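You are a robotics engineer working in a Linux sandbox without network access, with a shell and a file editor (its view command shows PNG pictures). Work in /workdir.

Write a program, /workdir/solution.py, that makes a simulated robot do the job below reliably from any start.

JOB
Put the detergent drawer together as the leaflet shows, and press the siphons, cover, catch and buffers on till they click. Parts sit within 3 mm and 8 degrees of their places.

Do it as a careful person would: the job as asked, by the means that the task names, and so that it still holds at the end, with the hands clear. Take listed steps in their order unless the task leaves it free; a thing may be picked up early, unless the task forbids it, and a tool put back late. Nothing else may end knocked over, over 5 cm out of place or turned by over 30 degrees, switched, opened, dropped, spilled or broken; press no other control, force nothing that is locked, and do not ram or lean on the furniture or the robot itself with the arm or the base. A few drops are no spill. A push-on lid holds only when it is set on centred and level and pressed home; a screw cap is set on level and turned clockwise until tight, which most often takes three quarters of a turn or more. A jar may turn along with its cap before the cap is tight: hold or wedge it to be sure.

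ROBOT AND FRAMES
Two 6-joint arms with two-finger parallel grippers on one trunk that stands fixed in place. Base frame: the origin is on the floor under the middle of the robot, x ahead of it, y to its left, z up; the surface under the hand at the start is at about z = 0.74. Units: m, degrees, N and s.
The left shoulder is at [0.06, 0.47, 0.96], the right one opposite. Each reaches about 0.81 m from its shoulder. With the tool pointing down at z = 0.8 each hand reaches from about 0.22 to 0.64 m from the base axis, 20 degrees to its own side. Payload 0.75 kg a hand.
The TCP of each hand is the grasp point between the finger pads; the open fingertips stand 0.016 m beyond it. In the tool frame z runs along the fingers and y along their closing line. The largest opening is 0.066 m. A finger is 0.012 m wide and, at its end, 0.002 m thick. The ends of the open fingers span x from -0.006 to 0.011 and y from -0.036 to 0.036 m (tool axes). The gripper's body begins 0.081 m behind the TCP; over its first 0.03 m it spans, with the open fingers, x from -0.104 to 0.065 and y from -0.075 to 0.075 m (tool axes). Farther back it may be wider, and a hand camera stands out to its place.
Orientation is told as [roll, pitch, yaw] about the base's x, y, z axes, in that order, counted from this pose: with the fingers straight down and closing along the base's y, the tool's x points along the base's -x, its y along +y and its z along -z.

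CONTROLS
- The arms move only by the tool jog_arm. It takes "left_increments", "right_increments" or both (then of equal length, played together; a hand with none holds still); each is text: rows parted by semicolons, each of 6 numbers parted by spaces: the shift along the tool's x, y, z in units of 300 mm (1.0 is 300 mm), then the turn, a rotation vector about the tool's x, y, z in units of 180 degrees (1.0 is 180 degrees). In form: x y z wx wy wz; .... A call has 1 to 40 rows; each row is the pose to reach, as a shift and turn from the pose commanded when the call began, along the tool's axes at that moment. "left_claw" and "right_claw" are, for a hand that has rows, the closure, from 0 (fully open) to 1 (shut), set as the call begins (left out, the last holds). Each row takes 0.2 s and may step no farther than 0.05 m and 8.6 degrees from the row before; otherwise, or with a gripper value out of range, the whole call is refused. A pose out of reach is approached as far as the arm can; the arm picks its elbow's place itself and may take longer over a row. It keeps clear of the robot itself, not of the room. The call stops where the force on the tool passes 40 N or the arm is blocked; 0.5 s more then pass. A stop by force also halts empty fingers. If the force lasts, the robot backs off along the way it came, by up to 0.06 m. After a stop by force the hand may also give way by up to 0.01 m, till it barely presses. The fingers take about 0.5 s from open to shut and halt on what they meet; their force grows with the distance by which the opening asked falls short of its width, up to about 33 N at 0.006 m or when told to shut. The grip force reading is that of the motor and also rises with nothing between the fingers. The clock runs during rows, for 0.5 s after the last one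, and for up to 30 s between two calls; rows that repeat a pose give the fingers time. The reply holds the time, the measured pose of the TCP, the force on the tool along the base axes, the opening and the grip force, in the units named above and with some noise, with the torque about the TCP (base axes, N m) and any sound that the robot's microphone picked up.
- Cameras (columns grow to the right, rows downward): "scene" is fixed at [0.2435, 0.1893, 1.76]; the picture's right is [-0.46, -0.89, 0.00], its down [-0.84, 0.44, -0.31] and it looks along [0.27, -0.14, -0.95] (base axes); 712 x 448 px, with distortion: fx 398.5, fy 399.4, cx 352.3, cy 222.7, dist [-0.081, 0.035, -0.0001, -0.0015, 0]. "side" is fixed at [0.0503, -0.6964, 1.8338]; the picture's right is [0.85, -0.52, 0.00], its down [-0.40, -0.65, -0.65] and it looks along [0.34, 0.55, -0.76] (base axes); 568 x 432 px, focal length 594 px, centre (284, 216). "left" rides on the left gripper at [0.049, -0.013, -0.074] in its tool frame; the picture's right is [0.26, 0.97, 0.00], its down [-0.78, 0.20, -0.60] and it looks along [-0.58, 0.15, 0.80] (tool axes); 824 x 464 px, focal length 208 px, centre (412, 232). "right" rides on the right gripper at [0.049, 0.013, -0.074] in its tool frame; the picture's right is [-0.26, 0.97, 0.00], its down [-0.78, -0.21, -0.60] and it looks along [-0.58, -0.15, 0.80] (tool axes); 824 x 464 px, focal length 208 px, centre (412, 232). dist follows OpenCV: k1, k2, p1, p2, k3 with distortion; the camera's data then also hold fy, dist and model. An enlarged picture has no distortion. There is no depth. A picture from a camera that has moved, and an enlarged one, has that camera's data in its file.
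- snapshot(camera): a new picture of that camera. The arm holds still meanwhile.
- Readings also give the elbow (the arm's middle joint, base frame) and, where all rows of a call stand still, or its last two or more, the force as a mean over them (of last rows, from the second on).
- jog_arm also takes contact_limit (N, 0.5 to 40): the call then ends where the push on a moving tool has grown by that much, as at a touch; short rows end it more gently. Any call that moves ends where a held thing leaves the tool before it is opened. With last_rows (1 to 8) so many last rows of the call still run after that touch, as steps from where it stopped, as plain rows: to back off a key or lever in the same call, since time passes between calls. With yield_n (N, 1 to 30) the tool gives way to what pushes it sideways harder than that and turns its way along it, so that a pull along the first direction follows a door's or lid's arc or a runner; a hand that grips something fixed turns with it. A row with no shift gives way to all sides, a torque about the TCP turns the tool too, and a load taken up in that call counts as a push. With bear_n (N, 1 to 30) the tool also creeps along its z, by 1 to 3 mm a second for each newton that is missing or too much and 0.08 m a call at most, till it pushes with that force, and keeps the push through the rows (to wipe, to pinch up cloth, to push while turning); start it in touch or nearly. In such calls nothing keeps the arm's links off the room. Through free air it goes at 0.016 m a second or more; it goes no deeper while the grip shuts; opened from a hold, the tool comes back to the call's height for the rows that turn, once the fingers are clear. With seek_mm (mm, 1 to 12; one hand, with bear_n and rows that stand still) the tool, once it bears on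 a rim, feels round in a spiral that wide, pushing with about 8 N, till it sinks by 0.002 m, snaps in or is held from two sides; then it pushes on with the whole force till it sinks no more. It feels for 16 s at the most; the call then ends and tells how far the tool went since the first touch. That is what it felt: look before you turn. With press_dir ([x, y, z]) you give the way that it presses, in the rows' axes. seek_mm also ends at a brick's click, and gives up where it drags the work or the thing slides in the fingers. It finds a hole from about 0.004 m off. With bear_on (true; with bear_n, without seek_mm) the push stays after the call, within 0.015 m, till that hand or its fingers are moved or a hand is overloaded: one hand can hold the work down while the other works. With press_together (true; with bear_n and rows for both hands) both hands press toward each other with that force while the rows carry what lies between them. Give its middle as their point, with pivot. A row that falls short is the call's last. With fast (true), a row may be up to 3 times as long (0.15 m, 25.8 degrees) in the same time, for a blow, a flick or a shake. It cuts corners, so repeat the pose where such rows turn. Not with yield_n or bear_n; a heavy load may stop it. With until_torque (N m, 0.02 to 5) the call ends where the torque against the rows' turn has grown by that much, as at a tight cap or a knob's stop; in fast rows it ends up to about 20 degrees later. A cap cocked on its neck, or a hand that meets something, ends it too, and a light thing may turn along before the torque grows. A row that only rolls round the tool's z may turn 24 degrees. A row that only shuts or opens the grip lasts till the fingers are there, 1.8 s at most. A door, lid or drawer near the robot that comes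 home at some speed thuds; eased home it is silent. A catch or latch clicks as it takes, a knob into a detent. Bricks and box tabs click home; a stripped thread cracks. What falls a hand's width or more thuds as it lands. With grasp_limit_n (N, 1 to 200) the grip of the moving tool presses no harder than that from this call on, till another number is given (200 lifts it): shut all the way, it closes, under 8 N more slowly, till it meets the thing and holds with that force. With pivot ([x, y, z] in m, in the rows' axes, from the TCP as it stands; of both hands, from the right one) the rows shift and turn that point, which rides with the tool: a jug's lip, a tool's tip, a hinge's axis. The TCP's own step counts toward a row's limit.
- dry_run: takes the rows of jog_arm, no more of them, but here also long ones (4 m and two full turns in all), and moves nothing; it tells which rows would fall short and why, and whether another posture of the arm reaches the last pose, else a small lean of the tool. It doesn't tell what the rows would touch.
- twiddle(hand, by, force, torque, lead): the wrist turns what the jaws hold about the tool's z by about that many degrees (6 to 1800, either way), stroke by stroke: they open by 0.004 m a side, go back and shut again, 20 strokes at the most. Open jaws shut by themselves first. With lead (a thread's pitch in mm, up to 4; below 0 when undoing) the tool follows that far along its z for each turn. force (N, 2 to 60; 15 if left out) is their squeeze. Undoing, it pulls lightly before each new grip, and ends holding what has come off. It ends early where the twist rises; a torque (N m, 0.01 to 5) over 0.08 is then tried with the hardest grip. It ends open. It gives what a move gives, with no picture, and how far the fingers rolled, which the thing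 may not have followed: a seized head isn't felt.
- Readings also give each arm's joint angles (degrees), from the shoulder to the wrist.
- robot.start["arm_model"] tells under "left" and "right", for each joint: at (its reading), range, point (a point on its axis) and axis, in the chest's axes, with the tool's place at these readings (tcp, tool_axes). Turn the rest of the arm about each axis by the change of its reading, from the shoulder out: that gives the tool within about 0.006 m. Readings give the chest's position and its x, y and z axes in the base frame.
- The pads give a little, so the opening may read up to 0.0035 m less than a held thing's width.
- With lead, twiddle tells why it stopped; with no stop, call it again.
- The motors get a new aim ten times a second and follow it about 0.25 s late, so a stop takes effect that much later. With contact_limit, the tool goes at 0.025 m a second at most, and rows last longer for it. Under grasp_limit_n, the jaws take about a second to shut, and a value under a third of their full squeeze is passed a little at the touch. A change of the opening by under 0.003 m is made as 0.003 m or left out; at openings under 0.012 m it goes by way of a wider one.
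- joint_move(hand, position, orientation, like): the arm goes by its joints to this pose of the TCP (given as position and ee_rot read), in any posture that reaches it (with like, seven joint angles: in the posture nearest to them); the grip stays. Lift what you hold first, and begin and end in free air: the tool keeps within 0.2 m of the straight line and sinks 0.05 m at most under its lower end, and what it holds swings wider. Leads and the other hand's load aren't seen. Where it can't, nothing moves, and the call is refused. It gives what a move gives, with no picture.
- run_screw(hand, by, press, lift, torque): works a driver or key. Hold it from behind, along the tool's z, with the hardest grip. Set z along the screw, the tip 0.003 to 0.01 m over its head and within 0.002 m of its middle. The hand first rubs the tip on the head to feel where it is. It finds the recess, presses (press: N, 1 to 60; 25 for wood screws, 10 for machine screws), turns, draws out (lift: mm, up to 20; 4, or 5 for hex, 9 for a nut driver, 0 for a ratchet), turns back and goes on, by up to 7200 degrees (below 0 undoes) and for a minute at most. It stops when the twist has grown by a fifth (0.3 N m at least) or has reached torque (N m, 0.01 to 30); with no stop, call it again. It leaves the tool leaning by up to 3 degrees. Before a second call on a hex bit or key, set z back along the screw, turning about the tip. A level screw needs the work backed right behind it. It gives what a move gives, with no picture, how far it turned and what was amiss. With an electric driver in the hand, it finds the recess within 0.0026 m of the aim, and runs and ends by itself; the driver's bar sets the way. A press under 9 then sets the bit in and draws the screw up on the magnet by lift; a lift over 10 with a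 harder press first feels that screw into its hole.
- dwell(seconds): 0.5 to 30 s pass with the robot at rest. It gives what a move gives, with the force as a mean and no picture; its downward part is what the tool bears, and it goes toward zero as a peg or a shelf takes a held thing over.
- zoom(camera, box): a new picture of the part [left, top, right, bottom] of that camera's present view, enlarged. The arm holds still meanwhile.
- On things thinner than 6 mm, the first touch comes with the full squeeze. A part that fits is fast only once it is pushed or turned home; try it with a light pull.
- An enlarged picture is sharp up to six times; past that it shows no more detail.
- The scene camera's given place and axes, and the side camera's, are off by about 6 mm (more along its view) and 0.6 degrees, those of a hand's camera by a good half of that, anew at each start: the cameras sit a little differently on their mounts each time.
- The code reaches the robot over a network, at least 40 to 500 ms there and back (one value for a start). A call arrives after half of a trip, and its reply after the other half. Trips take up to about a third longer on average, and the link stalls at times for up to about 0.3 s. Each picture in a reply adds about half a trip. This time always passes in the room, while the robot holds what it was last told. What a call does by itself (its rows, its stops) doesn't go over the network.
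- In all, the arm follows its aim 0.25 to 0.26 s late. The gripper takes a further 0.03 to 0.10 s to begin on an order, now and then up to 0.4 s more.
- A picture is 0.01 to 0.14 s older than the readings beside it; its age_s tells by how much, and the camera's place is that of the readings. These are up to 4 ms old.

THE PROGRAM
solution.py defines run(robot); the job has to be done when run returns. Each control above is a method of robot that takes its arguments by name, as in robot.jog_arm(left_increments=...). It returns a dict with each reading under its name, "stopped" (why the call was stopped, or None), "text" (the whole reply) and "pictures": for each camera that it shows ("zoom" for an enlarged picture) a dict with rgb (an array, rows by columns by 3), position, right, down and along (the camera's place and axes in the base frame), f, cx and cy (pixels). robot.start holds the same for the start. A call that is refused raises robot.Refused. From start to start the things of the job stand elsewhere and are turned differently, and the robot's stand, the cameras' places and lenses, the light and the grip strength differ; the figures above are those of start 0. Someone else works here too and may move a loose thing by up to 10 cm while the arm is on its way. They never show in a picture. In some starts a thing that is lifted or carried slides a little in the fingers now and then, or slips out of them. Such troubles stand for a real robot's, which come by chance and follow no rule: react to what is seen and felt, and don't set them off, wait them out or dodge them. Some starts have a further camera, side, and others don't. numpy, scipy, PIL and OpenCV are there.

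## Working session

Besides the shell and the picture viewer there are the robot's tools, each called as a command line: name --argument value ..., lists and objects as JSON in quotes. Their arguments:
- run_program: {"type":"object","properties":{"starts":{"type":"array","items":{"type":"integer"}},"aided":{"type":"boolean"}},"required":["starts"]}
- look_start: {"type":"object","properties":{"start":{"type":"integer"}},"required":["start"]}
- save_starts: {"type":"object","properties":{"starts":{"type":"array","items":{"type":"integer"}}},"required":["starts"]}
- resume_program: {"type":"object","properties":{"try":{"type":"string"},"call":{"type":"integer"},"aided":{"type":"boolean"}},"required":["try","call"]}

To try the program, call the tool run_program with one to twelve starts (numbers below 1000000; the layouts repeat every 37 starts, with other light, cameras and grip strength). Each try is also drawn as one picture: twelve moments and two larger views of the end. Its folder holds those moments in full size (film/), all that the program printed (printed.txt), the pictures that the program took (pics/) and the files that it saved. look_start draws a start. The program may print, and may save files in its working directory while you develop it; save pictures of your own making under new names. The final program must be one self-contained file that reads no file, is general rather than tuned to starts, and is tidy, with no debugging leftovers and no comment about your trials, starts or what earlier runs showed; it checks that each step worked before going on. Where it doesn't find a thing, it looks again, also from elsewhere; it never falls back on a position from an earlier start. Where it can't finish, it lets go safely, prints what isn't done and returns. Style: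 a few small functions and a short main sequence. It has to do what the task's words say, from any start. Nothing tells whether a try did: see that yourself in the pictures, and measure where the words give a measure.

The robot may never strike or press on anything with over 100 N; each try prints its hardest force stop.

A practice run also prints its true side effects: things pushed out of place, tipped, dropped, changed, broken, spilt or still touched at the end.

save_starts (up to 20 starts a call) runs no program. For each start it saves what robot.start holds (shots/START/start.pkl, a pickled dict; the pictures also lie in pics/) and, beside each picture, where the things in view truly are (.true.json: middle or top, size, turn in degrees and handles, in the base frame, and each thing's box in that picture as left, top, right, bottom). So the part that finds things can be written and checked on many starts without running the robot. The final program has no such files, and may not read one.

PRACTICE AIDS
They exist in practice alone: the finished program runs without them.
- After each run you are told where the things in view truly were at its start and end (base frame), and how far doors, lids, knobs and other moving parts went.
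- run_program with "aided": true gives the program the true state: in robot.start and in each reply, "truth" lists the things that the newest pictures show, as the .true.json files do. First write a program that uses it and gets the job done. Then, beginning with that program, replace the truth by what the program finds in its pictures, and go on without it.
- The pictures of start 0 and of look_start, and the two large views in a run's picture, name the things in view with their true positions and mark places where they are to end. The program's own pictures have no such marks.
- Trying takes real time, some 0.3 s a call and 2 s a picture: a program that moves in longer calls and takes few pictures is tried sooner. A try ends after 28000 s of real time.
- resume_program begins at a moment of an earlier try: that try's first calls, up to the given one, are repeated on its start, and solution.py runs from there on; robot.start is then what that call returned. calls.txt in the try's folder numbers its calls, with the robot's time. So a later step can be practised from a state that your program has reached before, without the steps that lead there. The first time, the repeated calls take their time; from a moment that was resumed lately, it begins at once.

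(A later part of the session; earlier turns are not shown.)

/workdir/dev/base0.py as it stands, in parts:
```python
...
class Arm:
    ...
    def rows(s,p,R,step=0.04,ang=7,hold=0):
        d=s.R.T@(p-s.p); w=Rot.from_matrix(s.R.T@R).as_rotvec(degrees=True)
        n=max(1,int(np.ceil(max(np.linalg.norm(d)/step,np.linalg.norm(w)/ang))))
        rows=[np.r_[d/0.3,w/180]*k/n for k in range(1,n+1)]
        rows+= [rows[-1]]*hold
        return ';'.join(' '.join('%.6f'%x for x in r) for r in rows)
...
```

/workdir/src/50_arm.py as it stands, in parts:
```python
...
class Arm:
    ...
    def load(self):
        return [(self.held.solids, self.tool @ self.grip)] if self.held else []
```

```bash
cd /workdir; cat src/80_sk* src/85_hand* 
```

```text
# ---------------------------------------------------------------- taking and leaving things

TIP = np.array([[x, 0, 16] for x in (-2, 8)]) * MM


def lift(arm, **how):
    """Raise the hand, with what it holds, clear of everything."""
    points = np.r_[TIP, apply(arm.grip, arm.held.corners)] if arm.held else TIP
    arm.move(raised(arm.tool, points), exact=False, **how)


def rest(cell):
    """Take the arms out of the way. A loaded hand stays low over the table."""
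    for arm in cell.arms:
        goal = arm.model.joints(pose((0.36, 0.44 * arm.outward, CLEAR + 0.07), DOWN)) if arm.held else arm.rest
        if abs(arm.q - goal).max() > 5 * DEG:
            travel(arm, cell.world, goal)


def take_hold(cell, thing, plan):
    """Close the fingers on the thing, and check its width between them."""
    arm, world, thing.pose = plan.arm, cell.world, plan.start
    stand_by(arm.other, world, thing.pose[:3, 3])
    arm.open_to(opening_for(plan.width, 0.012))
    travel(arm, world, arm.model.joints(raised(thing.pose @ plan.grasp, TIP)))
    look_at(arm, world, thing.carrier or thing, spread_of((4, 4, 1.5), (0.5, 0.5, 3)))
    goal = thing.pose @ plan.grasp
    arm.settle(goal @ pose(-0.022 * Z), 2.5 * MM)
    arm.settle(goal, 1.3 * MM)
    arm.open_to(0)
    log('  opening', arm.opening * 1e3, 'of', plan.width * 1e3)
    if not 0.4 * plan.width < arm.opening < plan.width + 2 * MM:
        raise Trouble(f'the fingers did not close on the {thing.name}')
    miss = apply(inv(arm.tool), goal[:3, 3]) * [1, 0, 1]
    arm.held, arm.grasp, arm.grip, arm.width = thing, plan.grasp, pose(miss) @ inv(plan.grasp), plan.width


def pick(cell, part, plan):
    arm = plan.arm
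    take_hold(cell, part, plan)
    part.pose, part.carrier = None, arm
    arm.move(shifted(arm.tool, 0.018 * Z), step=0.004, free=False)
    lift(arm)


def let_go(arm, world, carrier=None):
    """Open the fingers and lift them straight off."""
    arm.relax()
    world.put(arm.held, arm.tool @ arm.grip)
    arm.held.carrier, arm.held = carrier, None
    arm.open_to(opening_for(arm.width, 0.007))
    lift(arm, step=0.008)


def set_down(arm, world, T):
    """Stand the held part on the table."""
    part = arm.held
    stand_by(arm.other, world, T[:3, 3])
    travel(arm, world, arm.model.joints(raised(T @ inv(arm.grip), apply(arm.grip, part.corners))))
    if not part.base:
        look_at_grip(arm, world, CARRIED)
    arm.settle(shifted(T, 0.008 * Z) @ inv(arm.grip), 2 * MM)
    arm.move(shifted(T, -0.004 * Z) @ inv(arm.grip), step=0.004, free=False)
    let_go(arm, world)
    part.pose = T


def free_places(world, part, side, reserved=()):
    """Poses for the part on bare table on this side, those in easiest reach first."""
    relief = Relief(world.others(part) + list(reserved), part.radius + 0.028)
    places = grid((0.33, 0.56), (-0.44, 0.45), 0.02).reshape(-1, 3)
    places = [p for p in places if relief.headroom(np.eye(4), [p]) > -0.001]
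    places.sort(key=lambda p: abs(p[0] - 0.42) + 0.5 * abs(p[1] - 0.3 * side))
    yaws = yaw_of(world.drawer.pose @ part.seat) + np.radians([0, 90, 45, -45][:4 if part.turns else 1])
    return [pose(p, about_z(yaw)) for p in places[:12:3] for yaw in yaws]


def clear_way(cell, goal):
    """Set aside the parts that stand where the drawer is to slide."""
    world, drawer = cell.world, cell.world.drawer
    lane = [([box((-150, 150), (-90, 90), (0, 50), WHITE)], shifted(goal, (drawer.pose - goal)[:3, 3] * k)) for k in (0, 0.5, 1)]
    relief = Relief(lane, 8 * MM)
    for part in world.parts:
        if part.pose is not None and part.carrier is None and relief.headroom(part.pose, part.corners) < -0.01:
            places = free_places(world, part, np.sign(part.pose[1, 3] - goal[1, 3]), lane)
            plan = next(filter(None, (plan_move(cell.arms, world, part, part.pose, T) for T in places)), None)
            if plan is None:
                raise Trouble(f'there is no room to set the {part.name} aside')
            pick(cell, part, plan)
            set_down(plan.arm, world, plan.end)


def slide_drawer(cell, goal):
    """Take the drawer by its near wall and slide it to the goal."""
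    world, drawer = cell.world, cell.world.drawer
    clear_way(cell, goal)
    plan = plan_move(cell.arms, world, drawer, drawer.pose, goal)
    if plan is None:
        raise Trouble('the drawer cannot be reached')
    take_hold(cell, drawer, plan)
    arm, end = plan.arm, shifted(goal @ plan.grasp, 0.003 * Z)
    arm.move(pose([*arm.tool[:2, 3], end[2, 3]], arm.tool[:3, :3]), free=False)
    arm.move(end, step=0.008, free=False)
    arm.move(shifted(arm.tool, -0.005 * Z), free=False)
    let_go(arm, world)
    rest(cell)
    cell.scene.find_drawer()
    if np.linalg.norm((drawer.pose - goal)[:2, 3]) > 0.02:
        raise Trouble('the drawer did not come along')


# ---------------------------------------------------------------- seating the parts

SHIFTS = np.array([(0, 0), (0, 0), (0, 0), (1.3, 0), (-1.3, 0), (0, 1.3), (0, -1.3), (2.5, 0), (-2.5, 0)]) * MM


def heights(arm, world, seat):
    """How high the corners of the held part's underside are above its seat in the drawer."""
    corners = arm.held.corners
    return apply(inv(world.drawer.pose @ seat) @ arm.tool @ arm.grip, corners[corners[:, 2] == 0])[:, 2]


def enter(arm, world, seat):
    """Bring the held part over its seat in the drawer, and tap it down till it is in its guides."""
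    drawer, part = world.drawer, arm.held

    def tool_at(height, shift=(0, 0, 0)):
        return shifted(drawer.pose @ shifted(seat, height * Z) @ inv(arm.grip), shift)

    stand_by(arm.other, world, drawer.pose[:3, 3])
    travel(arm, world, arm.model.joints(raised(tool_at(0), apply(arm.grip, part.corners))))
    look_at(arm, world, drawer, spread_of((4, 4, 2), (0.7, 0.7, 1.5)), arm.view())
    look_at_grip(arm, world, CARRIED)
    for ahead, across in SHIFTS:
        arm.move(tool_at(part.entry + 0.011), free=False)
        look_at_work(arm, world, HOVERING)
        forward = unit((arm.tool @ arm.mount)[:3, 2] * [1, 1, 0])
        shift = ahead * forward + across * np.cross(Z, forward)
        arm.settle(tool_at(part.entry + 0.005, shift), 1.5 * MM, arm.grip[:3, 3], tries=2)
        arm.move(tool_at(part.entry - 0.007, shift), step=0.007, free=False)
        log('  tap', part.name, gap(inv(drawer.pose @ seat) @ arm.tool @ arm.grip, pose(part.entry * Z)) * [1e3, 1e3, 1e3, 57, 57, 57])
        if heights(arm, world, seat).mean() < part.entry - 0.003:
            look_at_work(arm, world, HOVERING)
            h = heights(arm, world, seat) - part.entry; log('  ends', h.min() * 1e3, h.max() * 1e3)
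            if heights(arm, world, seat).max() < part.entry - 0.0025:
                return
    raise Trouble(f'the {part.name} does not go into its guides')


def lower(arm, world, seat, height):
    """Lower the part in its guides, in steps and kept level, to this height over its seat or till it sticks."""
    start = heights(arm, world, seat).mean()
    for level in np.linspace(start, height, int(abs(start - height) / 0.013) + 2)[1:]:
        place = apply(inv(world.drawer.pose @ seat) @ arm.tool, arm.grip[:3, 3])
        arm.move(world.drawer.pose @ seat @ pose([*place[:2], level]) @ inv(arm.grip), step=0.006, free=False)
        if arm.held.radius > 0.06:
            look_at_work(arm, world, GUIDED)
        h = heights(arm, world, seat); log('  lowered', level * 1e3, h.min() * 1e3, h.max() * 1e3, place * 1e3)
        if heights(arm, world, seat).max() > max(level, 0) + 0.007:
            return


def push_home(arm, world, point):
    """Push ever harder with this point of the tool, till a click is heard."""
    T0 = arm.tool
    for force in range(6, 43, 4):
        if not arm.clicks:
            arm.push(point, -force * world.drawer.pose[:3, 2])
            log('  push', force, arm.clicks, arm.reply[arm.side + '_force'], gap(arm.tool, T0) * [1e3, 1e3, 1e3, 57, 57, 57])
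    arm.relax()


def press(cell, part):
    """Press on the part's top with the shut fingertips, till it clicks."""
    world = cell.world
    above = world.drawer.pose @ shifted(part.seat, part.early * Z)
    plan = plan_move(cell.arms, world, part, above, above)
    if plan is None:
        raise Trouble(f'the {part.name} cannot be reached')
    arm, plan.arm.clicks = plan.arm, 0
    stand_by(arm.other, world, part.pose[:3, 3])
    travel(arm, world, arm.model.joints(raised(plan.start @ plan.grasp, TIP)))
    arm.open_to(0)
    look_at(arm, world, world.drawer, spread_of((3, 3, 2), (0.6, 0.6, 1)), arm.view())
    tip = TIP[apply(arm.tool, TIP)[:, 2].argmin()] if arm.tool[2, 2] > -0.98 else TIP.mean(0)
    touch = shifted(arm.tool, apply(part.pose, part.top) - apply(arm.tool, tip))
    arm.settle(shifted(touch, 0.012 * Z), 1.5 * MM, tip)
    try:
        arm.move(shifted(touch, -0.002 * Z), step=0.005, free=False)
        push_home(arm, world, tip)
    finally:
        part.done = arm.clicks > 0
    log('  pressed', gap(arm.tool, touch)[:3] * 1e3)
    lift(arm)
    if not part.done:
        raise Trouble(f'the {part.name} does not click')
    part.pose = world.drawer.pose @ part.seat


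def install(arm, world, seat):
    """Put the held part into the drawer at this seat. One that sticks well inside its guides slides home when let go."""
    part, drawer, arm.clicks = arm.held, world.drawer, 0
    try:
        enter(arm, world, seat)
        lower(arm, world, seat, part.early or -0.002)
        if part.clicks and not part.early:
            push_home(arm, world, arm.grip[:3, 3])
        elif not part.early:
            arm.push(arm.grip[:3, 3], -4 * drawer.pose[:3, 2])
        if not arm.clicks:
            look_at_work(arm, world, GUIDED)
            h = heights(arm, world, seat); log('  final', part.name, h.min() * 1e3, h.max() * 1e3); log('  rel', gap(inv(drawer.pose @ seat) @ arm.tool @ arm.grip, np.eye(4)) * [1e3, 1e3, 1e3, 57, 57, 57])
            if heights(arm, world, seat).max() > max(part.entry - 0.012, 0.004):
                raise Trouble(f'the {part.name} does not go down')
    except Trouble:
        if not arm.clicks:
            raise
    part.done = part.clicks and arm.clicks > 0
    try:
        let_go(arm, world, drawer)
    finally:
        part.pose = drawer.pose @ seat
    if not part.done:
        inspect(arm, world, part, seat)


def destinations(cell, part, side):
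    """Where the part may go next, and whether that is in the drawer: its seat, or places on the way there."""
    world = cell.world
    seat = world.drawer.pose @ part.seat
    yield seat, True
    slots = [(world.drawer.pose @ twin.seat, True) for twin in world.parts
             if twin is not part and twin.grips == part.grips and twin.base and twin.carrier is not world.drawer]
    for T, inside in slots if part.base else [(T, False) for T in free_places(world, part, side)]:
        if plan_move(cell.arms, world, part, T, seat, part.early):
            yield T, inside


def fetch(cell, part):
    """Pick the part up with the grasp that gets it farthest."""
    for T, inside in destinations(cell, part, np.sign(part.pose[1, 3])):
        plan = plan_move(cell.arms, cell.world, part, part.pose, T, part.early * inside)
        if plan:
            log('PLAN', part.name.replace(' ', '_'), plan.arm.side, 'cost %.1f' % plan.cost, 'lean %.0f' % np.degrees(np.arcsin(plan.grasp[2, 0])), plan.grasp[:3, 3] * 1e3, plan.width, inside)
            return pick(cell, part, plan)
    plan = plan_pinch(cell, part, {arm: seating_grasps(arm, cell.world, part) for arm in cell.arms})
    if plan is None:
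        raise Trouble(f'the {part.name} cannot be reached')
    log('PLAN', part.name.replace(' ', '_'), plan.arm.side, 'cost %.1f' % plan.cost, 'pinch P', plan.grasp[:3, 2], plan.grasp[:3, 3] * 1e3, plan.width)
    return pick(cell, part, plan)


def deliver(cell, arm):
    """Put the held part where its present grip gets it farthest."""
    world, part = cell.world, arm.held
    for T, inside in destinations(cell, part, arm.outward):
        end = plan_end(arm, world, part, T, part.early * inside)
        if end is not None:
            return install(arm, world, inv(world.drawer.pose) @ end) if inside else set_down(arm, world, end)
    look_at_grip(arm, world, CARRIED)
    plan = plan_handover(arm, part, inv(arm.grip), arm.width, {a: seating_grasps(a, world, part) for a in cell.arms})
    if plan is None:
        raise Trouble(f'there is no place for the {part.name}')
    log('HAND', arm.side, plan[1][:3, 2], plan[1][:3, 3] * 1e3, plan[2], plan[0][:3, 3])
    return hand_over(arm, world, *plan)


def assemble(cell, part):
    """Get the part into its place, by way of another place if need be, and press it home if it is one that clicks."""
    world = cell.world
    for _ in range(8):
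        if part.done:
            return
        if part.carrier in cell.arms:
            deliver(cell, part.carrier)
        elif part.pose is None:
            find(cell, part)
        else:
            sideways, height = misplacement(part, part.pose, world.drawer.pose @ part.seat)
            if sideways > 3.5 * MM or height > (part.entry - 3 * MM if part.clicks else 3 * MM):
                fetch(cell, part)
            elif part.clicks:
                press(cell, part)
            else:
                part.done = True
    raise Trouble(f'the {part.name} cannot be brought to its place')

# ---------------------------------------------------------------- turning a part over, from hand to hand

@functools.lru_cache
def pinches(part):
    """Poses of the tool across the part's body from all sides, each with the width between the fingers and a cost."""
    body = part.solids[0]
    low, high = body.corners.min(0), body.corners.max(0)
    found = []
    for axis in np.nonzero(high - low < 0.061)[0]:
        width, sizes = (high - low)[axis], np.where(np.arange(3) == axis, 0, high - low)
        stations = [c + np.linspace(-1, 1, min(int(s / 0.012) | 1, 7)) * (s / 2 - 0.005) * (s > 0.024) for c, s in zip(body.centre, sizes)]
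        if not part.turns:
            stations[2] = np.linspace(0.005, high[2] - 0.005, 5)
        overhang, closed = min(0.006, np.sort(sizes)[1] / 2 + 0.0015), hand_points(width + 0.002)[::3]
        for point, angle, flip in itertools.product(itertools.product(*stations), np.radians(range(0, 360, 15)), SIDES):
            across = flip * np.eye(3)[axis]
            along = rot(angle * across) @ np.roll(across, 1)
            turn = np.c_[np.cross(across, along), across, along]
            grasp = pose(point + overhang * along - turn @ TIP.mean(0), turn)
            shallow = body.distance(np.array([point]) - 0.016 * along)[0] > 0
            if shallow and clearance(apply(grasp, closed), [(part.solids, np.eye(4))]) > 0:
                found.append((grasp, width, 3 + np.linalg.norm(point - body.centre) / 0.03))
    return found


def spun(part, choices):
    """The grasps, for a round part also from four sides."""
    return [(pose(rotation=about_z(k * np.pi / 2)) @ grasp, *rest) for grasp, *rest in choices for k in range(1 if part.turns else 4)]


def takeovers(grasp, width, choices):
    """Those of the choices that keep clear of a hand at this grasp, while the one comes and the other goes."""
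    holder = [(fingers(opening) + knuckles(opening) + PALM, grasp @ pose(-back * Z))
              for opening, back in ((width, 0), (opening_for(width, 0.007), 0), (opening_for(width, 0.007), 0.02))]
    for choice in choices:
        points = np.concatenate([hand_points(opening)[k::4] - back * Z for k, (opening, back) in enumerate(
            ((choice[1], 0), (opening_for(choice[1], 0.01), 0), (opening_for(choice[1], 0.01), 0.02)))])
        room = clearance(apply(choice[0], points), holder)
        if room > 0.0015:
            yield (*choice[:2], choice[2] + 0.01 / room)


def meeting(arm, grasp, other_grasp):
    """A pose of a part in the air that both arms reach easily at their grasps, or None."""
    best, least = None, np.inf
    hands = (arm, grasp), (arm.other, other_grasp)
    for turn in Rotation.random(3000, RANDOM).as_matrix():
        T = pose(RANDOM.uniform((0.36, -0.15, 0.88), (0.56, 0.15, 0.96)), turn) @ pose(-(grasp + other_grasp)[:3, 3] / 2)
        ways = [(T @ g)[:3, 2] * [1, -a.outward, -1] for a, g in hands]
        if np.min(ways) > -0.25 and min(apply(T @ g, BODY)[:, 2].min() for _, g in hands) > CLEAR + 0.02:
            joints = np.array([a.model.joints(T @ g @ pose(-back * Z), 1) for back in (0, 0.08) for a, g in hands])
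            cost = sum(map(awkwardness, joints)) + 20 * T[2, 3] if reaches(joints, -1) and abs(joints[:, 0]).max() < 80 * DEG else np.inf
            if cost < least:
                best, least = T, cost
    return best


def seating_grasps(arm, world, part):
    """The grasps with which the arm can put the part into its seat."""
    seat = world.drawer.pose @ part.seat
    relief = relief_with(world, part, shifted(seat, part.early * Z))
    costed = [(grasp, width, cost + easiest(arm, relief, alike(part, seat), grasp, opening_for(width, 0.007), part.early)[0])
              for grasp, width, cost in grasps(part)]
    turned = [(T @ grasp, width, cost) for grasp, width, cost in costed if cost < np.inf for T in alike(part, np.eye(4))[::1 if part.turns else 6]]
    return sorted(turned, key=lambda choice: choice[2])


def plan_handover(arm, part, grasp, width, seating, passes=2):
    """The pose of the part and the other hand's grasp and width for a handover that leads to the seat, or None.

    seating holds each arm's seating grasps; within so many passes the part has to come to one of them.
    """
    direct = sorted(takeovers(grasp, width, seating[arm.other]), key=lambda choice: choice[2])[:8]
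    back = (choice for choice in takeovers(grasp, width, RANDOM.permutation(np.array(pinches(part), object))[:200])
            if plan_handover(arm.other, part, *choice[:2], seating, 1))
    for other_grasp, other_width, _ in itertools.chain(direct, back if passes > 1 else ()):
        T = meeting(arm, grasp, other_grasp)
        if T is not None:
            return T, other_grasp, other_width
    return None


def hand_over(arm, world, T, grasp, width):
    """Hold the part out at T; the other hand takes it with this grasp, and the first one lets go."""
    taker, part = arm.other, arm.held
    travel(taker, world, taker.rest)
    travel(arm, world, arm.model.joints(T @ inv(arm.grip)))
    look_at_grip(arm, world, CARRIED)
    taker.open_to(WIDEST)
    travel(taker, world, taker.model.joints(arm.tool @ arm.grip @ grasp @ pose(-0.08 * Z)))
    offer = Thing(part.name, part.solids + [Solid(apply(inv(arm.grip), s.corners) / MM, BLACK, False) for s in fingers(arm.opening)])
    offer.pose = arm.tool @ arm.grip
    for back, shift in ((0.04, 5), (0.015, 2)):
        exact, rough = taker.hand()
        fit = Fit([taker.view(around(part, offer.pose, 0.025))], offer.solids, offer.pose, spread_of([shift] * 3, [0.7] * 3),
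                  world.others() + exact, rough + arm.hand()[1], spacing=4)
        if fit.score < 0.3:
            raise Trouble(f'the {taker.side} hand does not see the {part.name}')
        offer.pose = fit.pose
        if back < 0.02:
            taker.open_to(opening_for(width, 0.01))
        taker.settle(offer.pose @ grasp @ pose(-back * Z), 2 * MM)
    taker.settle(offer.pose @ grasp, 1.2 * MM)
    taker.open_to(0)
    log('  opening', taker.opening * 1e3, 'of', width * 1e3)
    if not 0.4 * width < taker.opening < width + 2 * MM:
        raise Trouble(f'the fingers did not close on the {part.name}')
    taker.held, taker.grasp, taker.grip, taker.width = part, grasp, inv(grasp), width
    arm.held, part.carrier = None, taker
    arm.open_to(opening_for(arm.width, 0.007))
    arm.move(arm.tool @ pose(-0.08 * Z), step=0.008, free=False, exact=False)
    travel(arm, world, arm.rest)


def plan_pinch(cell, part, seating):
    """The easiest way to take the part by its body, however it lies, so that it can be handed on to its seat; or None."""
    relief, plans = Relief(cell.world.others(part), MM), []
    for arm, (grasp, width, cost) in itertools.product(cell.arms, pinches(part)):
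        for T in alike(part, part.pose)[:1 if part.turns else None]:
            lean = np.arccos(-(T @ grasp)[2, 2]) / DEG
            if lean < 50:
                taking, _ = easiest(arm, relief, [T], grasp, opening_for(width, 0.012), 0.004)
                plans.append(Plan(cost + lean / 10 + taking, arm, grasp, width, T, None))
    plans = sorted((plan for plan in plans if plan.cost < np.inf), key=lambda plan: plan.cost)[:12]
    return next((plan for passes in (1, 2) for plan in plans
                 if plan_handover(plan.arm, part, plan.grasp, plan.width, seating, passes)), None)
```

```bash
cd /workdir; cat src/90_main*; cat dev/hooks.py dev/h3.py dev/m3.py dev/build.sh dev/all.py; ls runs/035_start40 | head -80
```

```text
# ---------------------------------------------------------------- the job

class Cell:
    """The robot and what it knows."""

    def __init__(self, robot):
        self.robot, self.world = robot, World()
        self.scene = Scene(robot, self.world)
        self.arms = left, right = [Arm(robot, side) for side in ('left', 'right')]
        left.other, right.other = right, left


def withdraw(cell):
    """Take both hands away from the work; only a part that is still held well comes along."""
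    for arm in cell.arms:
        arm.relax()
        if arm.held is cell.world.drawer:
            let_go(arm, cell.world)
        elif arm.held and not holds(arm):
            arm.held.carrier, arm.held = None, None
        if arm.tool[2, 3] < CLEAR + 0.05:
            if not arm.held:
                arm.open_to(opening_for(arm.opening, 0.007))
            lift(arm, step=0.008, free=False)
    rest(cell)


def recover(cell):
    """Withdraw, and find everything anew."""
    withdraw(cell)
    cell.scene.find_drawer()
    if not any(arm.held for arm in cell.arms):
        cell.scene.survey()


def attempt(cell, step, *arguments, tries=5):
    """Do a step; after any trouble look again and go on with it."""
    for count in range(1, tries + 1):
        try:
            if count > 1:
                recover(cell)
            return step(cell, *arguments)
        except (Trouble, cell.robot.Refused) as trouble:
            print(f'Trouble: {trouble}.')
            log('TROUBLE', trouble, traceback.format_exc().split('\n')[-4:-3])
            if count == tries:
                raise


def look_round(cell):
    for arm in cell.arms:
        arm.start()
    cell.scene.level()
    cell.scene.survey()
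    if cell.world.mat.pose is None:
        raise Trouble('the mat is not to be seen')

# ======== DEV HOOKS
import time, pickle, sys, traceback
np.set_printoptions(precision=2, suppress=True, linewidth=200)
_N = [0]; LOG = open('log.txt', 'w'); _T0 = time.time(); _R = [None]
def log(*a): print('%4.0f' % (time.time() - _T0), *a, file=LOG, flush=True)
def overlay(view, solids, T, others, veil):
    im = np.ascontiguousarray(view.rgb.astype(np.uint8)[:, :, ::-1])
    e = Edges(view, solids, T, list(others), list(veil), 4, 4)
    if e.count:
        for p, tt in zip(e.pixels, e.matches(T, 1.0)[1]):
            cv2.circle(im, (int(p[0] * 16), int(p[1] * 16)), 14, (0, 200, 0) if tt > 0.3 else (0, 0, 255), -1, cv2.LINE_AA, 4)
    return im
_init = Fit.__init__
def _fit(self, views, solids, guess, spread, others=(), veil=(), **kw):
    t = time.time(); _init(self, views, solids, guess, spread, others, veil, **kw); _N[0] += 1
    f = sys._getframe(1)
    while f.f_code.co_name.startswith(('<', '_')): f = f.f_back
    th = f.f_locals.get('thing') or f.f_locals.get('part'); g = gap(self.pose, guess)
    log('  fit', _N[0], f.f_code.co_name, th.name if th else '', 's%.2f n%d' % (self.score, self.count), (g[:3] * 1e3).round(1), (g[3:] / DEG).round(1), '%.1fs' % (time.time() - t))
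    for k, v in enumerate(views): cv2.imwrite('f%03d_%d.jpg' % (_N[0], k), overlay(v, solids, self.pose, others, veil), [1, 90])
Fit.__init__ = _fit
_follow = Arm.follow
def _fol(self, path, free=True):
    _follow(self, path, free); g = gap(self.tool, self.model.tool(path[-1]))
    log('   move', self.side[0], len(path), 'q', np.degrees(path[-1]).round(), 'err', (g[:3] * 1e3).round(1), 'dq', np.degrees(self.q - path[-1]), '' if free else 'F %s' % self.reply[self.side + '_force'])
Arm.follow = _fol
_learn = learn
def learn(arm, sightings):
    t = time.time(); n = _learn(arm, sightings); S = [s for s in sightings if s is not None]
    r = np.array([gap(seen @ inv(arm.mount), arm.model.tool(q)) for q, seen, w in S]).reshape(-1, 6)
    log('  learn', n, len(S), 'mm', np.linalg.norm(r[:, :3], axis=1) * 1e3, 'deg', np.linalg.norm(r[:, 3:], axis=1) / DEG, 'off', arm.model.offsets / DEG, '%.1fs' % (time.time() - t))
    return n
class Proxy:
    """Counts calls; keeps the first start for resumed runs."""
    def __init__(self, robot, start=None): self.robot = robot; self.start = start or robot.start; self.Refused = robot.Refused; self.n = 0
    def __getattr__(self, k):
        if k.startswith('__'): raise AttributeError(k)
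        def call(**kw):
            self.n += 1; r = getattr(self.robot, k)(**kw)
            if r.get('stopped'): log('STOPPED', r['stopped'])
            extra = [l for l in r['text'].split('\n') if l and 'joints allow' not in l and not l.startswith(('left_', 'right_', 'time_s', 'chest'))]
            if extra and k == 'jog_arm': log('TEXT', extra)
            return r
        return call
def checkpoint(name, cell, **extra):
    nm = lambda c: getattr(c, 'name', None)
    st = dict(n=cell.robot.n, start=cell.robot.start, things={t.name: (t.pose, getattr(t, 'done', None), nm(t.carrier)) for t in cell.world.things}, eye=cell.scene.eye, extra=extra,
              arms=[{k: v for k, v in a.__dict__.items() if k not in ('robot', 'model', 'held', 'other')} | {'errors': a.model.errors} for a in cell.arms])
    pickle.dump(st, open('cp_%s.pkl' % name.replace(' ', '_'), 'wb')); log('CHECKPOINT', name, 'call', cell.robot.n)
def restore(path, real):
    st = pickle.load(open(path, 'rb')); robot = Proxy(real, st['start']); robot.n = st['n']; cell = Cell(robot); cell.scene.eye = st['eye']
    by = {t.name: t for t in cell.world.things}
    for t in cell.world.things: t.pose, t.done, c = st['things'][t.name]; t.carrier = by.get(c)
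    for a, d in zip(cell.arms, st['arms']): e = d.pop('errors'); a.__dict__.update(d); a.model = Kinematics(a.shoulder, e)
    return cell, st['extra']
_D = [0]
def dump(cell, part, evidence, places):
    _D[0] += 1
    pickle.dump(dict(part=part.name, things={t.name: t.pose for t in cell.world.things}, places=places,
        views=[(e.view.rgb.astype(np.uint8), e.view.f, e.view.centre, e.view.pose, e.tools) for e in evidence]), open('dump%d.pkl' % _D[0], 'wb'))
_ev = Evidence.__init__
def _evi(self, view, cell, part):
    _ev(self, view, cell, part); self.tools = [(a.tool, a.opening) for a in cell.arms]
    if _D[0] >= 0 and view.pose[2, 3] > 1.5 and view.f < 700:
        pickle.dump(dict(part=part.name, things={t.name: t.pose for t in cell.world.things}, views=[(view.rgb.astype(np.uint8), view.f, view.centre, view.pose, self.tools)]), open('over%d.pkl' % (_D[0] + 1), 'wb'))
Evidence.__init__ = _evi
def drop(cell, part, rng, place=None):
    """Test only: let the part fall from the air."""
    fetch(cell, part); arm = part.carrier; world = cell.world
    T = pose([*place, CLEAR + rng.uniform(0, 0.03)], rot(rng.normal(size=3) * [0.25, 0.25, 0.5]) @ (arm.tool @ arm.grip)[:3, :3])
    T = shifted(T, (CLEAR - min(apply(T, part.corners)[:, 2].min(), CLEAR)) * Z)
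    stand_by(arm.other, world, T[:3, 3])
    travel(arm, world, np.clip(arm.model.joints(T @ inv(arm.grip)), LIMITS[0], LIMITS[1]))
    arm.open_to(WIDEST); arm.held = part.carrier = part.pose = None
    log('DROP', part.name, place)
RESUME = '/workdir/runs/033_start40/cp_near_divider.pkl'
def run(real):
    cell, extra = restore(RESUME, real); world = cell.world; rng = np.random.default_rng(1)
    places = {2: (0.37, -0.02), 3: (0.56, -0.08), 4: (0.44, 0.06), 5: (0.36, -0.3), 6: (0.55, 0.03), 7: (0.5, -0.42), 8: (0.6, -0.3), 9: (0.56, -0.1), 10: (0.36, -0.2), 11: (0.4, 0.38)}
    for k, place in places.items():
        part = world.parts[k]
        try:
            drop(cell, part, rng, place); find(cell, part)
            log('FOUND', part.name, apply(part.pose, (part.corners.min(0) + part.corners.max(0)) / 2) * 1e3, part.pose[:3, 2])
        except Exception as t:
            print('FAILED', repr(t)); log(traceback.format_exc())
            if not isinstance(t, Trouble): break
    checkpoint('dropped', cell, **extra)
RESUME = None
STOP = None
def run(real):
    try:
        if RESUME: cell, extra = restore(RESUME, real); home = extra['home']
        else:
            cell = Cell(Proxy(real)); look_round(cell); home = cell.world.drawer.pose
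            miss = [t.name for t in cell.world.things if t.pose is None]
            if miss: print('missing', miss)
            for a in cell.arms: attempt(cell, calibrate, a)
            checkpoint('cal', cell, home=home)
        world = cell.world
        if world.drawer.pose[0, 3] > home[0, 3] - 0.05 and not world.parts[-2].done:
            attempt(cell, slide_drawer, shifted(home, -0.14 * home[:3, 1])); checkpoint('drag', cell, home=home)
        for part in world.parts:
            if part.name == STOP: break
            if not part.done:
                if part.name == 'front': attempt(cell, slide_drawer, home)
                attempt(cell, assemble, part); checkpoint(part.name, cell, home=home)
        rest(cell)
    except Exception as t:
        print('FAILED', repr(t)); log(traceback.format_exc())
    print('real %.0f' % (time.time() - _T0), 'done', sum(p.done for p in cell.world.parts))
#!/bin/bash
# usage: build.sh [main file]   (no argument: final program)
cd /workdir; if [ -z "$1" ]; then cat src/*.py > solution.py; else cat src/*.py dev/hooks.py $1 > solution.py; fi; python3 -m py_compile solution.py && wc -l solution.py
import glob,pickle,sys,time,json
for f in sorted(glob.glob('/workdir/src/*.py')): exec(compile(open(f).read(),f,'exec'))
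sys.path.insert(0,'/workdir/dev')
from mont import mont
np.set_printoptions(precision=2,suppress=True,linewidth=200)
TN={'drawer':'detergent drawer','far divider':'long divider','near divider':'long divider','green gate':'liquid gate','yellow baffle':'prewash baffle','cover':'softener cover','sieve':'powder sieve','far buffer':'rubber buffer','near buffer':'rubber buffer','catch':'release catch','front':'drawer front'}
def truth(s): return json.load(open(f'/workdir/shots/{s}/pics/000_scene.true.json'))['things']
def true_gap(L,thing,T):
    c=apply(T,(thing.corners.min(0)+thing.corners.max(0))/2)
    M=[t for t in L if t['name']==TN.get(thing.name,thing.name)]
    if not M: return None
    t=min(M,key=lambda t:np.linalg.norm(t['centre']-c)); span=360/(thing.turns or 1e9)
    return np.r_[(c-t['centre'])*1e3,(yaw_of(T)/DEG-t['yaw']+span/2)%span-span/2]
def overlay(view,solids,T,others=(),veil=(),k=1,spacing=3,crop=None,im=None):
    if im is None: im=cv2.resize(view.rgb.astype(np.uint8)[:,:,::-1],None,fx=k,fy=k,interpolation=cv2.INTER_CUBIC)
    e=Edges(view,solids,T,list(others),list(veil),4,spacing)
    if e.count:
        w,t=e.matches(T,1.0)
        for p,tt in zip(e.pixels,t):
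            q=(p+0.5)*k-0.5
            cv2.circle(im,(int(q[0]*16),int(q[1]*16)),10,(0,200,0) if tt>0.3 else (0,0,255),-1,cv2.LINE_AA,4)
    if crop is not None: im=im[crop[1]*k:crop[3]*k,crop[0]*k:crop[2]*k]
    return im
calls.txt
cp_dropped.pkl
dump1.pkl
dump10.pkl
dump11.pkl
dump12.pkl
dump13.pkl
dump14.pkl
dump15.pkl
dump16.pkl
dump17.pkl
dump18.pkl
dump19.pkl
dump2.pkl
dump20.pkl
dump21.pkl
dump22.pkl
dump23.pkl
dump24.pkl
dump25.pkl
dump26.pkl
dump3.pkl
dump4.pkl
dump5.pkl
dump6.pkl
dump7.pkl
dump8.pkl
dump9.pkl
f001_0.jpg
f002_0.jpg
f003_0.jpg
f003_1.jpg
f004_0.jpg
f004_1.jpg
f005_0.jpg
f005_1.jpg
f006_0.jpg
f006_1.jpg
f007_0.jpg
f007_1.jpg
f008_0.jpg
f008_1.jpg
f009_0.jpg
f009_1.jpg
f010_0.jpg
f010_1.jpg
f011_0.jpg
f011_1.jpg
f012_0.jpg
f012_1.jpg
f013_0.jpg
f013_1.jpg
f014_0.jpg
f014_1.jpg
f015_0.jpg
f015_1.jpg
f016_0.jpg
f016_1.jpg
f017_0.jpg
f017_1.jpg
f018_0.jpg
f018_1.jpg
f019_0.jpg
f019_1.jpg
f020_0.jpg
f020_1.jpg
f021_0.jpg
f021_1.jpg
f022_0.jpg
f022_1.jpg
f023_0.jpg
f023_1.jpg
f024_0.jpg
f024_1.jpg
f025_0.jpg
f025_1.jpg
f026_0.jpg
f026_1.jpg
f027_0.jpg
f027_1.jpg
```

```bash
cd /workdir; grep -E "DROP|poses|FOUND|Trouble|TROUBLE|STOPPED" runs/035_start40/log.txt | cut -c1-330; cat runs/035_start40/printed.txt | head; ls runs/035_start40/*.png runs/035_start40/film | head -30
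```

```text
  31 DROP green gate (0.37, -0.02)
  87   poses [(np.float64(0.44), np.float64(0.15), 25, np.float64(0.2)), (np.float64(0.26), np.float64(0.11), 21, np.float64(-0.4)), (np.float64(0.42), np.float64(0.15), 29, np.float64(-0.3)), (np.float64(0.34), np.float64(0.14), 24, np.float64(0.3)), (np.float64(0.42), np.float64(0.12), 24, np.float64(0.2)), (np.float64(0.25), 
 157   poses [(np.float64(0.44), np.float64(0.14), 29, np.float64(-0.4)), (np.float64(0.37), np.float64(0.14), 28, np.float64(0.3)), (np.float64(0.42), np.float64(0.09), 18, np.float64(-0.5)), (np.float64(0.34), np.float64(0.09), 21, np.float64(0.5)), (np.float64(0.41), np.float64(0.16), 31, np.float64(-0.3)), (np.float64(0.33),
    raise Trouble(f'the {part.name} is not to be seen')
<run_path>.Trouble: the green gate is not to be seen
 235 DROP yellow baffle (0.56, -0.08)
 276   poses [(np.float64(1.14), np.float64(0.77), 246, np.float64(0.0)), (np.float64(0.73), np.float64(0.54), 175, np.float64(-0.0)), (np.float64(0.72), np.float64(0.55), 175, np.float64(0.0)), (np.float64(1.1), np.float64(0.76), 247, np.float64(-0.0)), (np.float64(1.09), np.float64(0.45), 148, np.float64(0.0)), (np.float64(0.6
 276 FOUND yellow baffle [561.5  -26.23 745.71] [-0.43  0.9   0.01]
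 325 DROP pink siphon (0.44, 0.06)
 367   poses [(np.float64(0.23), np.float64(0.43), 39, np.float64(0.1)), (np.float64(0.16), np.float64(0.55), 51, np.float64(-0.0)), (np.float64(0.23), np.float64(0.27), 27, np.float64(-0.2)), (np.float64(0.17), np.float64(0.29), 31, np.float64(0.1))]
 367 FOUND pink siphon [433.82  84.08 751.44] [-0.22  0.98 -0.02]
 405 DROP blue siphon (0.36, -0.3)
 441   poses [(np.float64(0.57), np.float64(0.51), 42, np.float64(0.0)), (np.float64(0.54), np.float64(0.53), 46, np.float64(-0.0))]
 441 FOUND blue siphon [ 376.29 -272.85  748.67] [-0.96  0.28  0.04]
 481 DROP cover (0.55, 0.03)
 529   poses [(np.float64(0.12), np.float64(0.54), 83, np.float64(0.4)), (np.float64(-0.09), np.float64(0.41), 62, np.float64(-0.4)), (np.float64(-0.11), np.float64(0.3), 37, np.float64(-0.3)), (np.float64(-0.04), np.float64(0.25), 32, np.float64(0.3)), (np.float64(0.12), np.float64(0.54), 83, np.float64(0.4)), (np.float64(-0.04
 529 FOUND cover [487.87 -73.11 767.59] [ 0.88 -0.11  0.46]
    raise Trouble(f'the {thing.name} is not where it was')
<run_path>.Trouble: the sieve is not where it was
    raise Trouble(f'the {part.name} cannot be reached')
<run_path>.Trouble: the far buffer cannot be reached
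 627 DROP near buffer (0.56, -0.1)
 662   poses [(np.float64(0.55), np.float64(0.15), 19, np.float64(0.3)), (np.float64(0.51), np.float64(0.15), 19, np.float64(-0.5)), (np.float64(0.55), np.float64(0.17), 21, np.float64(-0.6)), (np.float64(0.51), np.float64(0.15), 20, np.float64(0.7)), (np.float64(0.55), np.float64(0.22), 28, np.float64(-0.1)), (np.float64(0.53),
 696   poses [(np.float64(0.52), np.float64(0.14), 18, np.float64(-0.8)), (np.float64(0.46), np.float64(0.11), 15, np.float64(0.8)), (np.float64(0.52), np.float64(0.17), 23, np.float64(0.1)), (np.float64(0.48), np.float64(0.17), 22, np.float64(-0.2)), (np.float64(0.52), np.float64(0.15), 19, np.float64(0.4)), (np.float64(0.44), 
 751   poses [(np.float64(0.02), 0, 0, np.float64(0.6)), (np.float64(0.0), 0, 0, np.float64(-0.6)), (np.float64(0.0), 0, 0, np.float64(0.9)), (np.float64(-0.0), 0, 0, np.float64(-0.9)), (np.float64(0.0), 0, 0, np.float64(-0.6)), (np.float64(0.0), 0, 0, np.float64(0.6)), (np.float64(0.0), 0, 0, np.float64(1.0)), (np.float64(0.0),
 787   poses [(np.float64(-0.14), np.float64(0.1), 7, np.float64(0.9)), (np.float64(-0.21), np.float64(0.1), 6, np.float64(-0.9)), (np.float64(-0.18), np.float64(0.18), 15, np.float64(-1.0)), (np.float64(-0.27), np.float64(0.22), 18, np.float64(1.0)), (np.float64(-0.18), np.float64(0.06), 6, np.float64(0.5)), (np.float64(-0.28),
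 826   poses [(np.float64(0.46), np.float64(0.74), 93, np.float64(-1.0)), (np.float64(0.4), np.float64(0.65), 86, np.float64(1.0))]
 826 FOUND near buffer [ 369.68 -252.81  747.32] [ 0.  0. -1.]
 866 DROP catch (0.36, -0.2)
 901   poses [(np.float64(0.42), np.float64(0.22), 36, np.float64(-0.6)), (np.float64(0.02), np.float64(0.22), 32, np.float64(0.5)), (np.float64(0.42), np.float64(0.5), 78, np.float64(1.0)), (np.float64(-0.14), np.float64(0.24), 42, np.float64(-0.9)), (np.float64(0.41), np.float64(0.29), 53, np.float64(-0.7)), (np.float64(0.2), 
 901 FOUND catch [ 298.8  -307.67  752.19] [ 0.04 -0.12  0.99]
 936 DROP front (0.4, 0.38)
 972   poses [(np.float64(0.05), np.float64(0.21), 37, np.float64(-0.5)), (np.float64(-0.0), np.float64(0.22), 35, np.float64(0.5)), (np.float64(-0.07), np.float64(0.11), 53, np.float64(0.5)), (np.float64(-0.1), np.float64(0.13), 66, np.float64(-0.5)), (np.float64(0.04), np.float64(0.22), 33, np.float64(-0.3)), (np.float64(-0.03
1013   poses [(np.float64(0.08), np.float64(0.34), 52, np.float64(0.5)), (np.float64(-0.01), np.float64(0.36), 52, np.float64(-0.6)), (np.float64(-0.15), np.float64(0.18), 81, np.float64(-0.6)), (np.float64(-0.15), np.float64(0.18), 85, np.float64(0.6)), (np.float64(0.07), np.float64(0.37), 58, np.float64(0.5)), (np.float64(-0.0
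1065   poses [(np.float64(0.0), np.float64(0.17), 20, np.float64(-0.7)), (np.float64(0.0), np.float64(0.17), 21, np.float64(0.7)), (np.float64(0.0), np.float64(0.03), 12, np.float64(0.7)), (np.float64(0.0), np.float64(0.03), 13, np.float64(-0.7)), (np.float64(0.0), np.float64(0.01), 4, np.float64(0.2)), (np.float64(0.0), np.floa
1100   poses [(np.float64(0.0), np.float64(0.13), 9, np.float64(0.2)), (np.float64(-0.05), np.float64(0.11), 8, np.float64(-0.2)), (np.float64(-0.17), np.float64(0.11), 28, np.float64(-0.2)), (np.float64(-0.16), np.float64(0.09), 22, np.float64(0.2)), (np.float64(0.0), np.float64(0.13), 11, np.float64(0.2)), (np.float64(0.01), n
1137   poses [(np.float64(0.06), np.float64(0.28), 34, np.float64(-0.6)), (np.float64(0.02), np.float64(0.26), 41, np.float64(0.6)), (np.float64(-0.18), np.float64(0.15), 57, np.float64(0.6)), (np.float64(-0.2), np.float64(0.13), 56, np.float64(-0.5)), (np.float64(0.06), np.float64(0.13), 19, np.float64(-0.2)), (np.float64(-0.0)
1171   poses [(np.float64(0.04), np.float64(0.12), 21, np.float64(-0.4)), (np.float64(-0.03), np.float64(0.14), 25, np.float64(0.4)), (np.float64(-0.05), np.float64(0.13), 30, np.float64(0.4)), (np.float64(-0.04), np.float64(0.07), 19, np.float64(-0.3)), (np.float64(0.04), np.float64(0.12), 13, np.float64(-0.7)), (np.float64(-0.
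1221   poses [(np.float64(0.06), np.float64(0.16), 22, np.float64(-0.6)), (np.float64(-0.01), np.float64(0.15), 20, np.float64(0.6)), (np.float64(-0.09), np.float64(0.11), 40, np.float64(0.6)), (np.float64(-0.13), np.float64(0.1), 41, np.float64(-0.6)), (np.float64(0.06), np.float64(0.09), 25, np.float64(0.7)), (np.float64(-0.04
1255   poses [(np.float64(0.08), np.float64(0.18), 34, np.float64(-0.5)), (np.float64(0.02), np.float64(0.12), 18, np.float64(0.4)), (np.float64(-0.05), np.float64(0.09), 33, np.float64(0.5)), (np.float64(-0.11), np.float64(0.12), 53, np.float64(-0.5)), (np.float64(0.08), np.float64(0.18), 28, np.float64(-0.5)), (np.float64(0.05
1290   poses [(np.float64(0.04), np.float64(0.17), 22, np.float64(0.7)), (np.float64(-0.05), np.float64(0.17), 20, np.float64(-0.7)), (np.float64(-0.14), np.float64(0.11), 44, np.float64(-0.6)), (np.float64(-0.13), np.float64(0.09), 39, np.float64(0.7)), (np.float64(0.03), np.float64(0.19), 26, np.float64(0.6)), (np.float64(-0.0
1324   poses [(np.float64(0.01), np.float64(0.15), 15, np.float64(-0.2)), (np.float64(-0.03), np.float64(0.2), 19, np.float64(0.1)), (np.float64(-0.06), np.float64(0.09), 19, np.float64(0.2)), (np.float64(-0.13), np.float64(0.1), 17, np.float64(-0.2)), (np.float64(0.0), np.float64(0.14), 24, np.float64(-0.2)), (np.float64(-0.05)
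1374   poses [(np.float64(0.06), np.float64(0.48), 133, np.float64(-0.7)), (np.float64(0.02), np.float64(0.48), 75, np.float64(0.7)), (np.float64(-0.08), np.float64(0.09), 26, np.float64(0.7)), (np.float64(-0.11), np.float64(0.1), 37, np.float64(-0.6)), (np.float64(0.06), np.float64(0.17), 37, np.float64(0.7)), (np.float64(0.03)
1407   poses [(np.float64(0.0), np.float64(0.15), 25, np.float64(0.0)), (np.float64(-0.03), np.float64(0.17), 19, np.float64(-0.1)), (np.float64(-0.37), np.float64(0.1), 39, np.float64(-0.1)), (np.float64(-0.29), np.float64(0.1), 41, np.float64(0.1)), (np.float64(0.0), np.float64(0.01), 0, np.float64(0.7)), (np.float64(0.0), np.
1447   poses [(np.float64(0.0), np.float64(0.03), 4, np.float64(-0.7)), (np.float64(0.0), np.float64(0.02), 3, np.float64(0.7)), (np.float64(-0.01), np.float64(0.02), 6, np.float64(0.7)), (np.float64(-0.0), np.float64(0.01), 6, np.float64(-0.7)), (np.float64(0.0), np.float64(0.02), 3, np.float64(-0.8)), (np.float64(-0.0), np.flo
1485   poses [(np.float64(0.03), np.float64(0.12), 21, np.float64(0.6)), (np.float64(-0.07), np.float64(0.14), 19, np.float64(-0.5)), (np.float64(-0.17), np.float64(0.09), 36, np.float64(-0.5)), (np.float64(-0.18), np.float64(0.13), 51, np.float64(0.5)), (np.float64(0.03), np.float64(0.26), 35, np.float64(-0.7)), (np.float64(-0.
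    raise Trouble(f'the {part.name} is not to be seen')
<run_path>.Trouble: the front is not to be seen
FAILED Trouble('the green gate is not to be seen')
FAILED Trouble('the sieve is not where it was')
FAILED Trouble('the far buffer cannot be reached')
FAILED Trouble('the front is not to be seen')
runs/035_start40/film.png

runs/035_start40/film:
00_267s.png
01_316s.png
02_386s.png
03_456s.png
04_547s.png
05_640s.png
06_714s.png
07_866s.png
08_1021s.png
09_1199s.png
10_1409s.png
11_1596s.png
```

```bash
cd /workdir; cat > dev/dm.py <<'E'
import sys,pickle,cv2,numpy as np
run=sys.argv[1]; rows=[]
for k in sys.argv[2:]:
    d=pickle.load(open(f'/workdir/runs/{run}/dump{k}.pkl','rb'))
    ims=[cv2.resize(v[0][:,:,::-1],(534,337),interpolation=cv2.INTER_AREA) for v in d['views']]
    cv2.putText(ims[0],k+' '+d['part'],(5,20),0,0.6,(0,0,255),2)
    rows.append(np.hstack(ims))
cv2.imwrite('/workdir/v/dm.jpg',np.vstack(rows),[1,85])
E
python3 dev/dm.py 035_start40 1 3 4 6; for k in $(seq 1 27); do python3 -c "
import pickle;d=pickle.load(open('runs/035_start40/dump$k.pkl','rb'));print($k,d['part'],d['places'].mean(0).round(3))"; done
```

```text
1 green gate [ 0.361 -0.035  0.774]
2 green gate [ 0.357 -0.031  0.776]
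3 yellow baffle [ 0.553 -0.025  0.776]
4 pink siphon [0.433 0.082 0.776]
5 blue siphon [ 0.372 -0.262  0.774]
6 cover [ 0.483 -0.053  0.775]
7 near buffer [ 0.69  -0.372  0.775]
8 near buffer [ 0.679 -0.401  0.775]
9 near buffer [0.47  0.092 0.776]
10 near buffer [0.423 0.125 0.775]
11 near buffer [ 0.363 -0.215  0.775]
12 catch [ 0.297 -0.298  0.775]
13 front [ 0.4   -0.068  0.775]
14 front [ 0.442 -0.07   0.774]
15 front [0.335 0.111 0.776]
16 front [0.378 0.113 0.775]
17 front [0.397 0.018 0.776]
18 front [0.447 0.008 0.775]
19 front [ 0.452 -0.082  0.775]
20 front [ 0.469 -0.082  0.775]
21 front [0.429 0.095 0.776]
22 front [0.396 0.112 0.776]
23 front [0.423 0.446 0.775]
24 front [0.431 0.148 0.775]
25 front [0.417 0.15  0.776]
26 front [0.45  0.079 0.775]Traceback (most recent call last):
  File "<string>", line 2, in <module>
    import pickle;d=pickle.load(open('runs/035_start40/dump27.pkl','rb'));print(27,d['part'],d['places'].mean(0).round(3))
                                ~~~~^^^^^^^^^^^^^^^^^^^^^^^^^^^^^^^^^^^^
FileNotFoundError: [Errno 2] No such file or directory: 'runs/035_start40/dump27.pkl'
```

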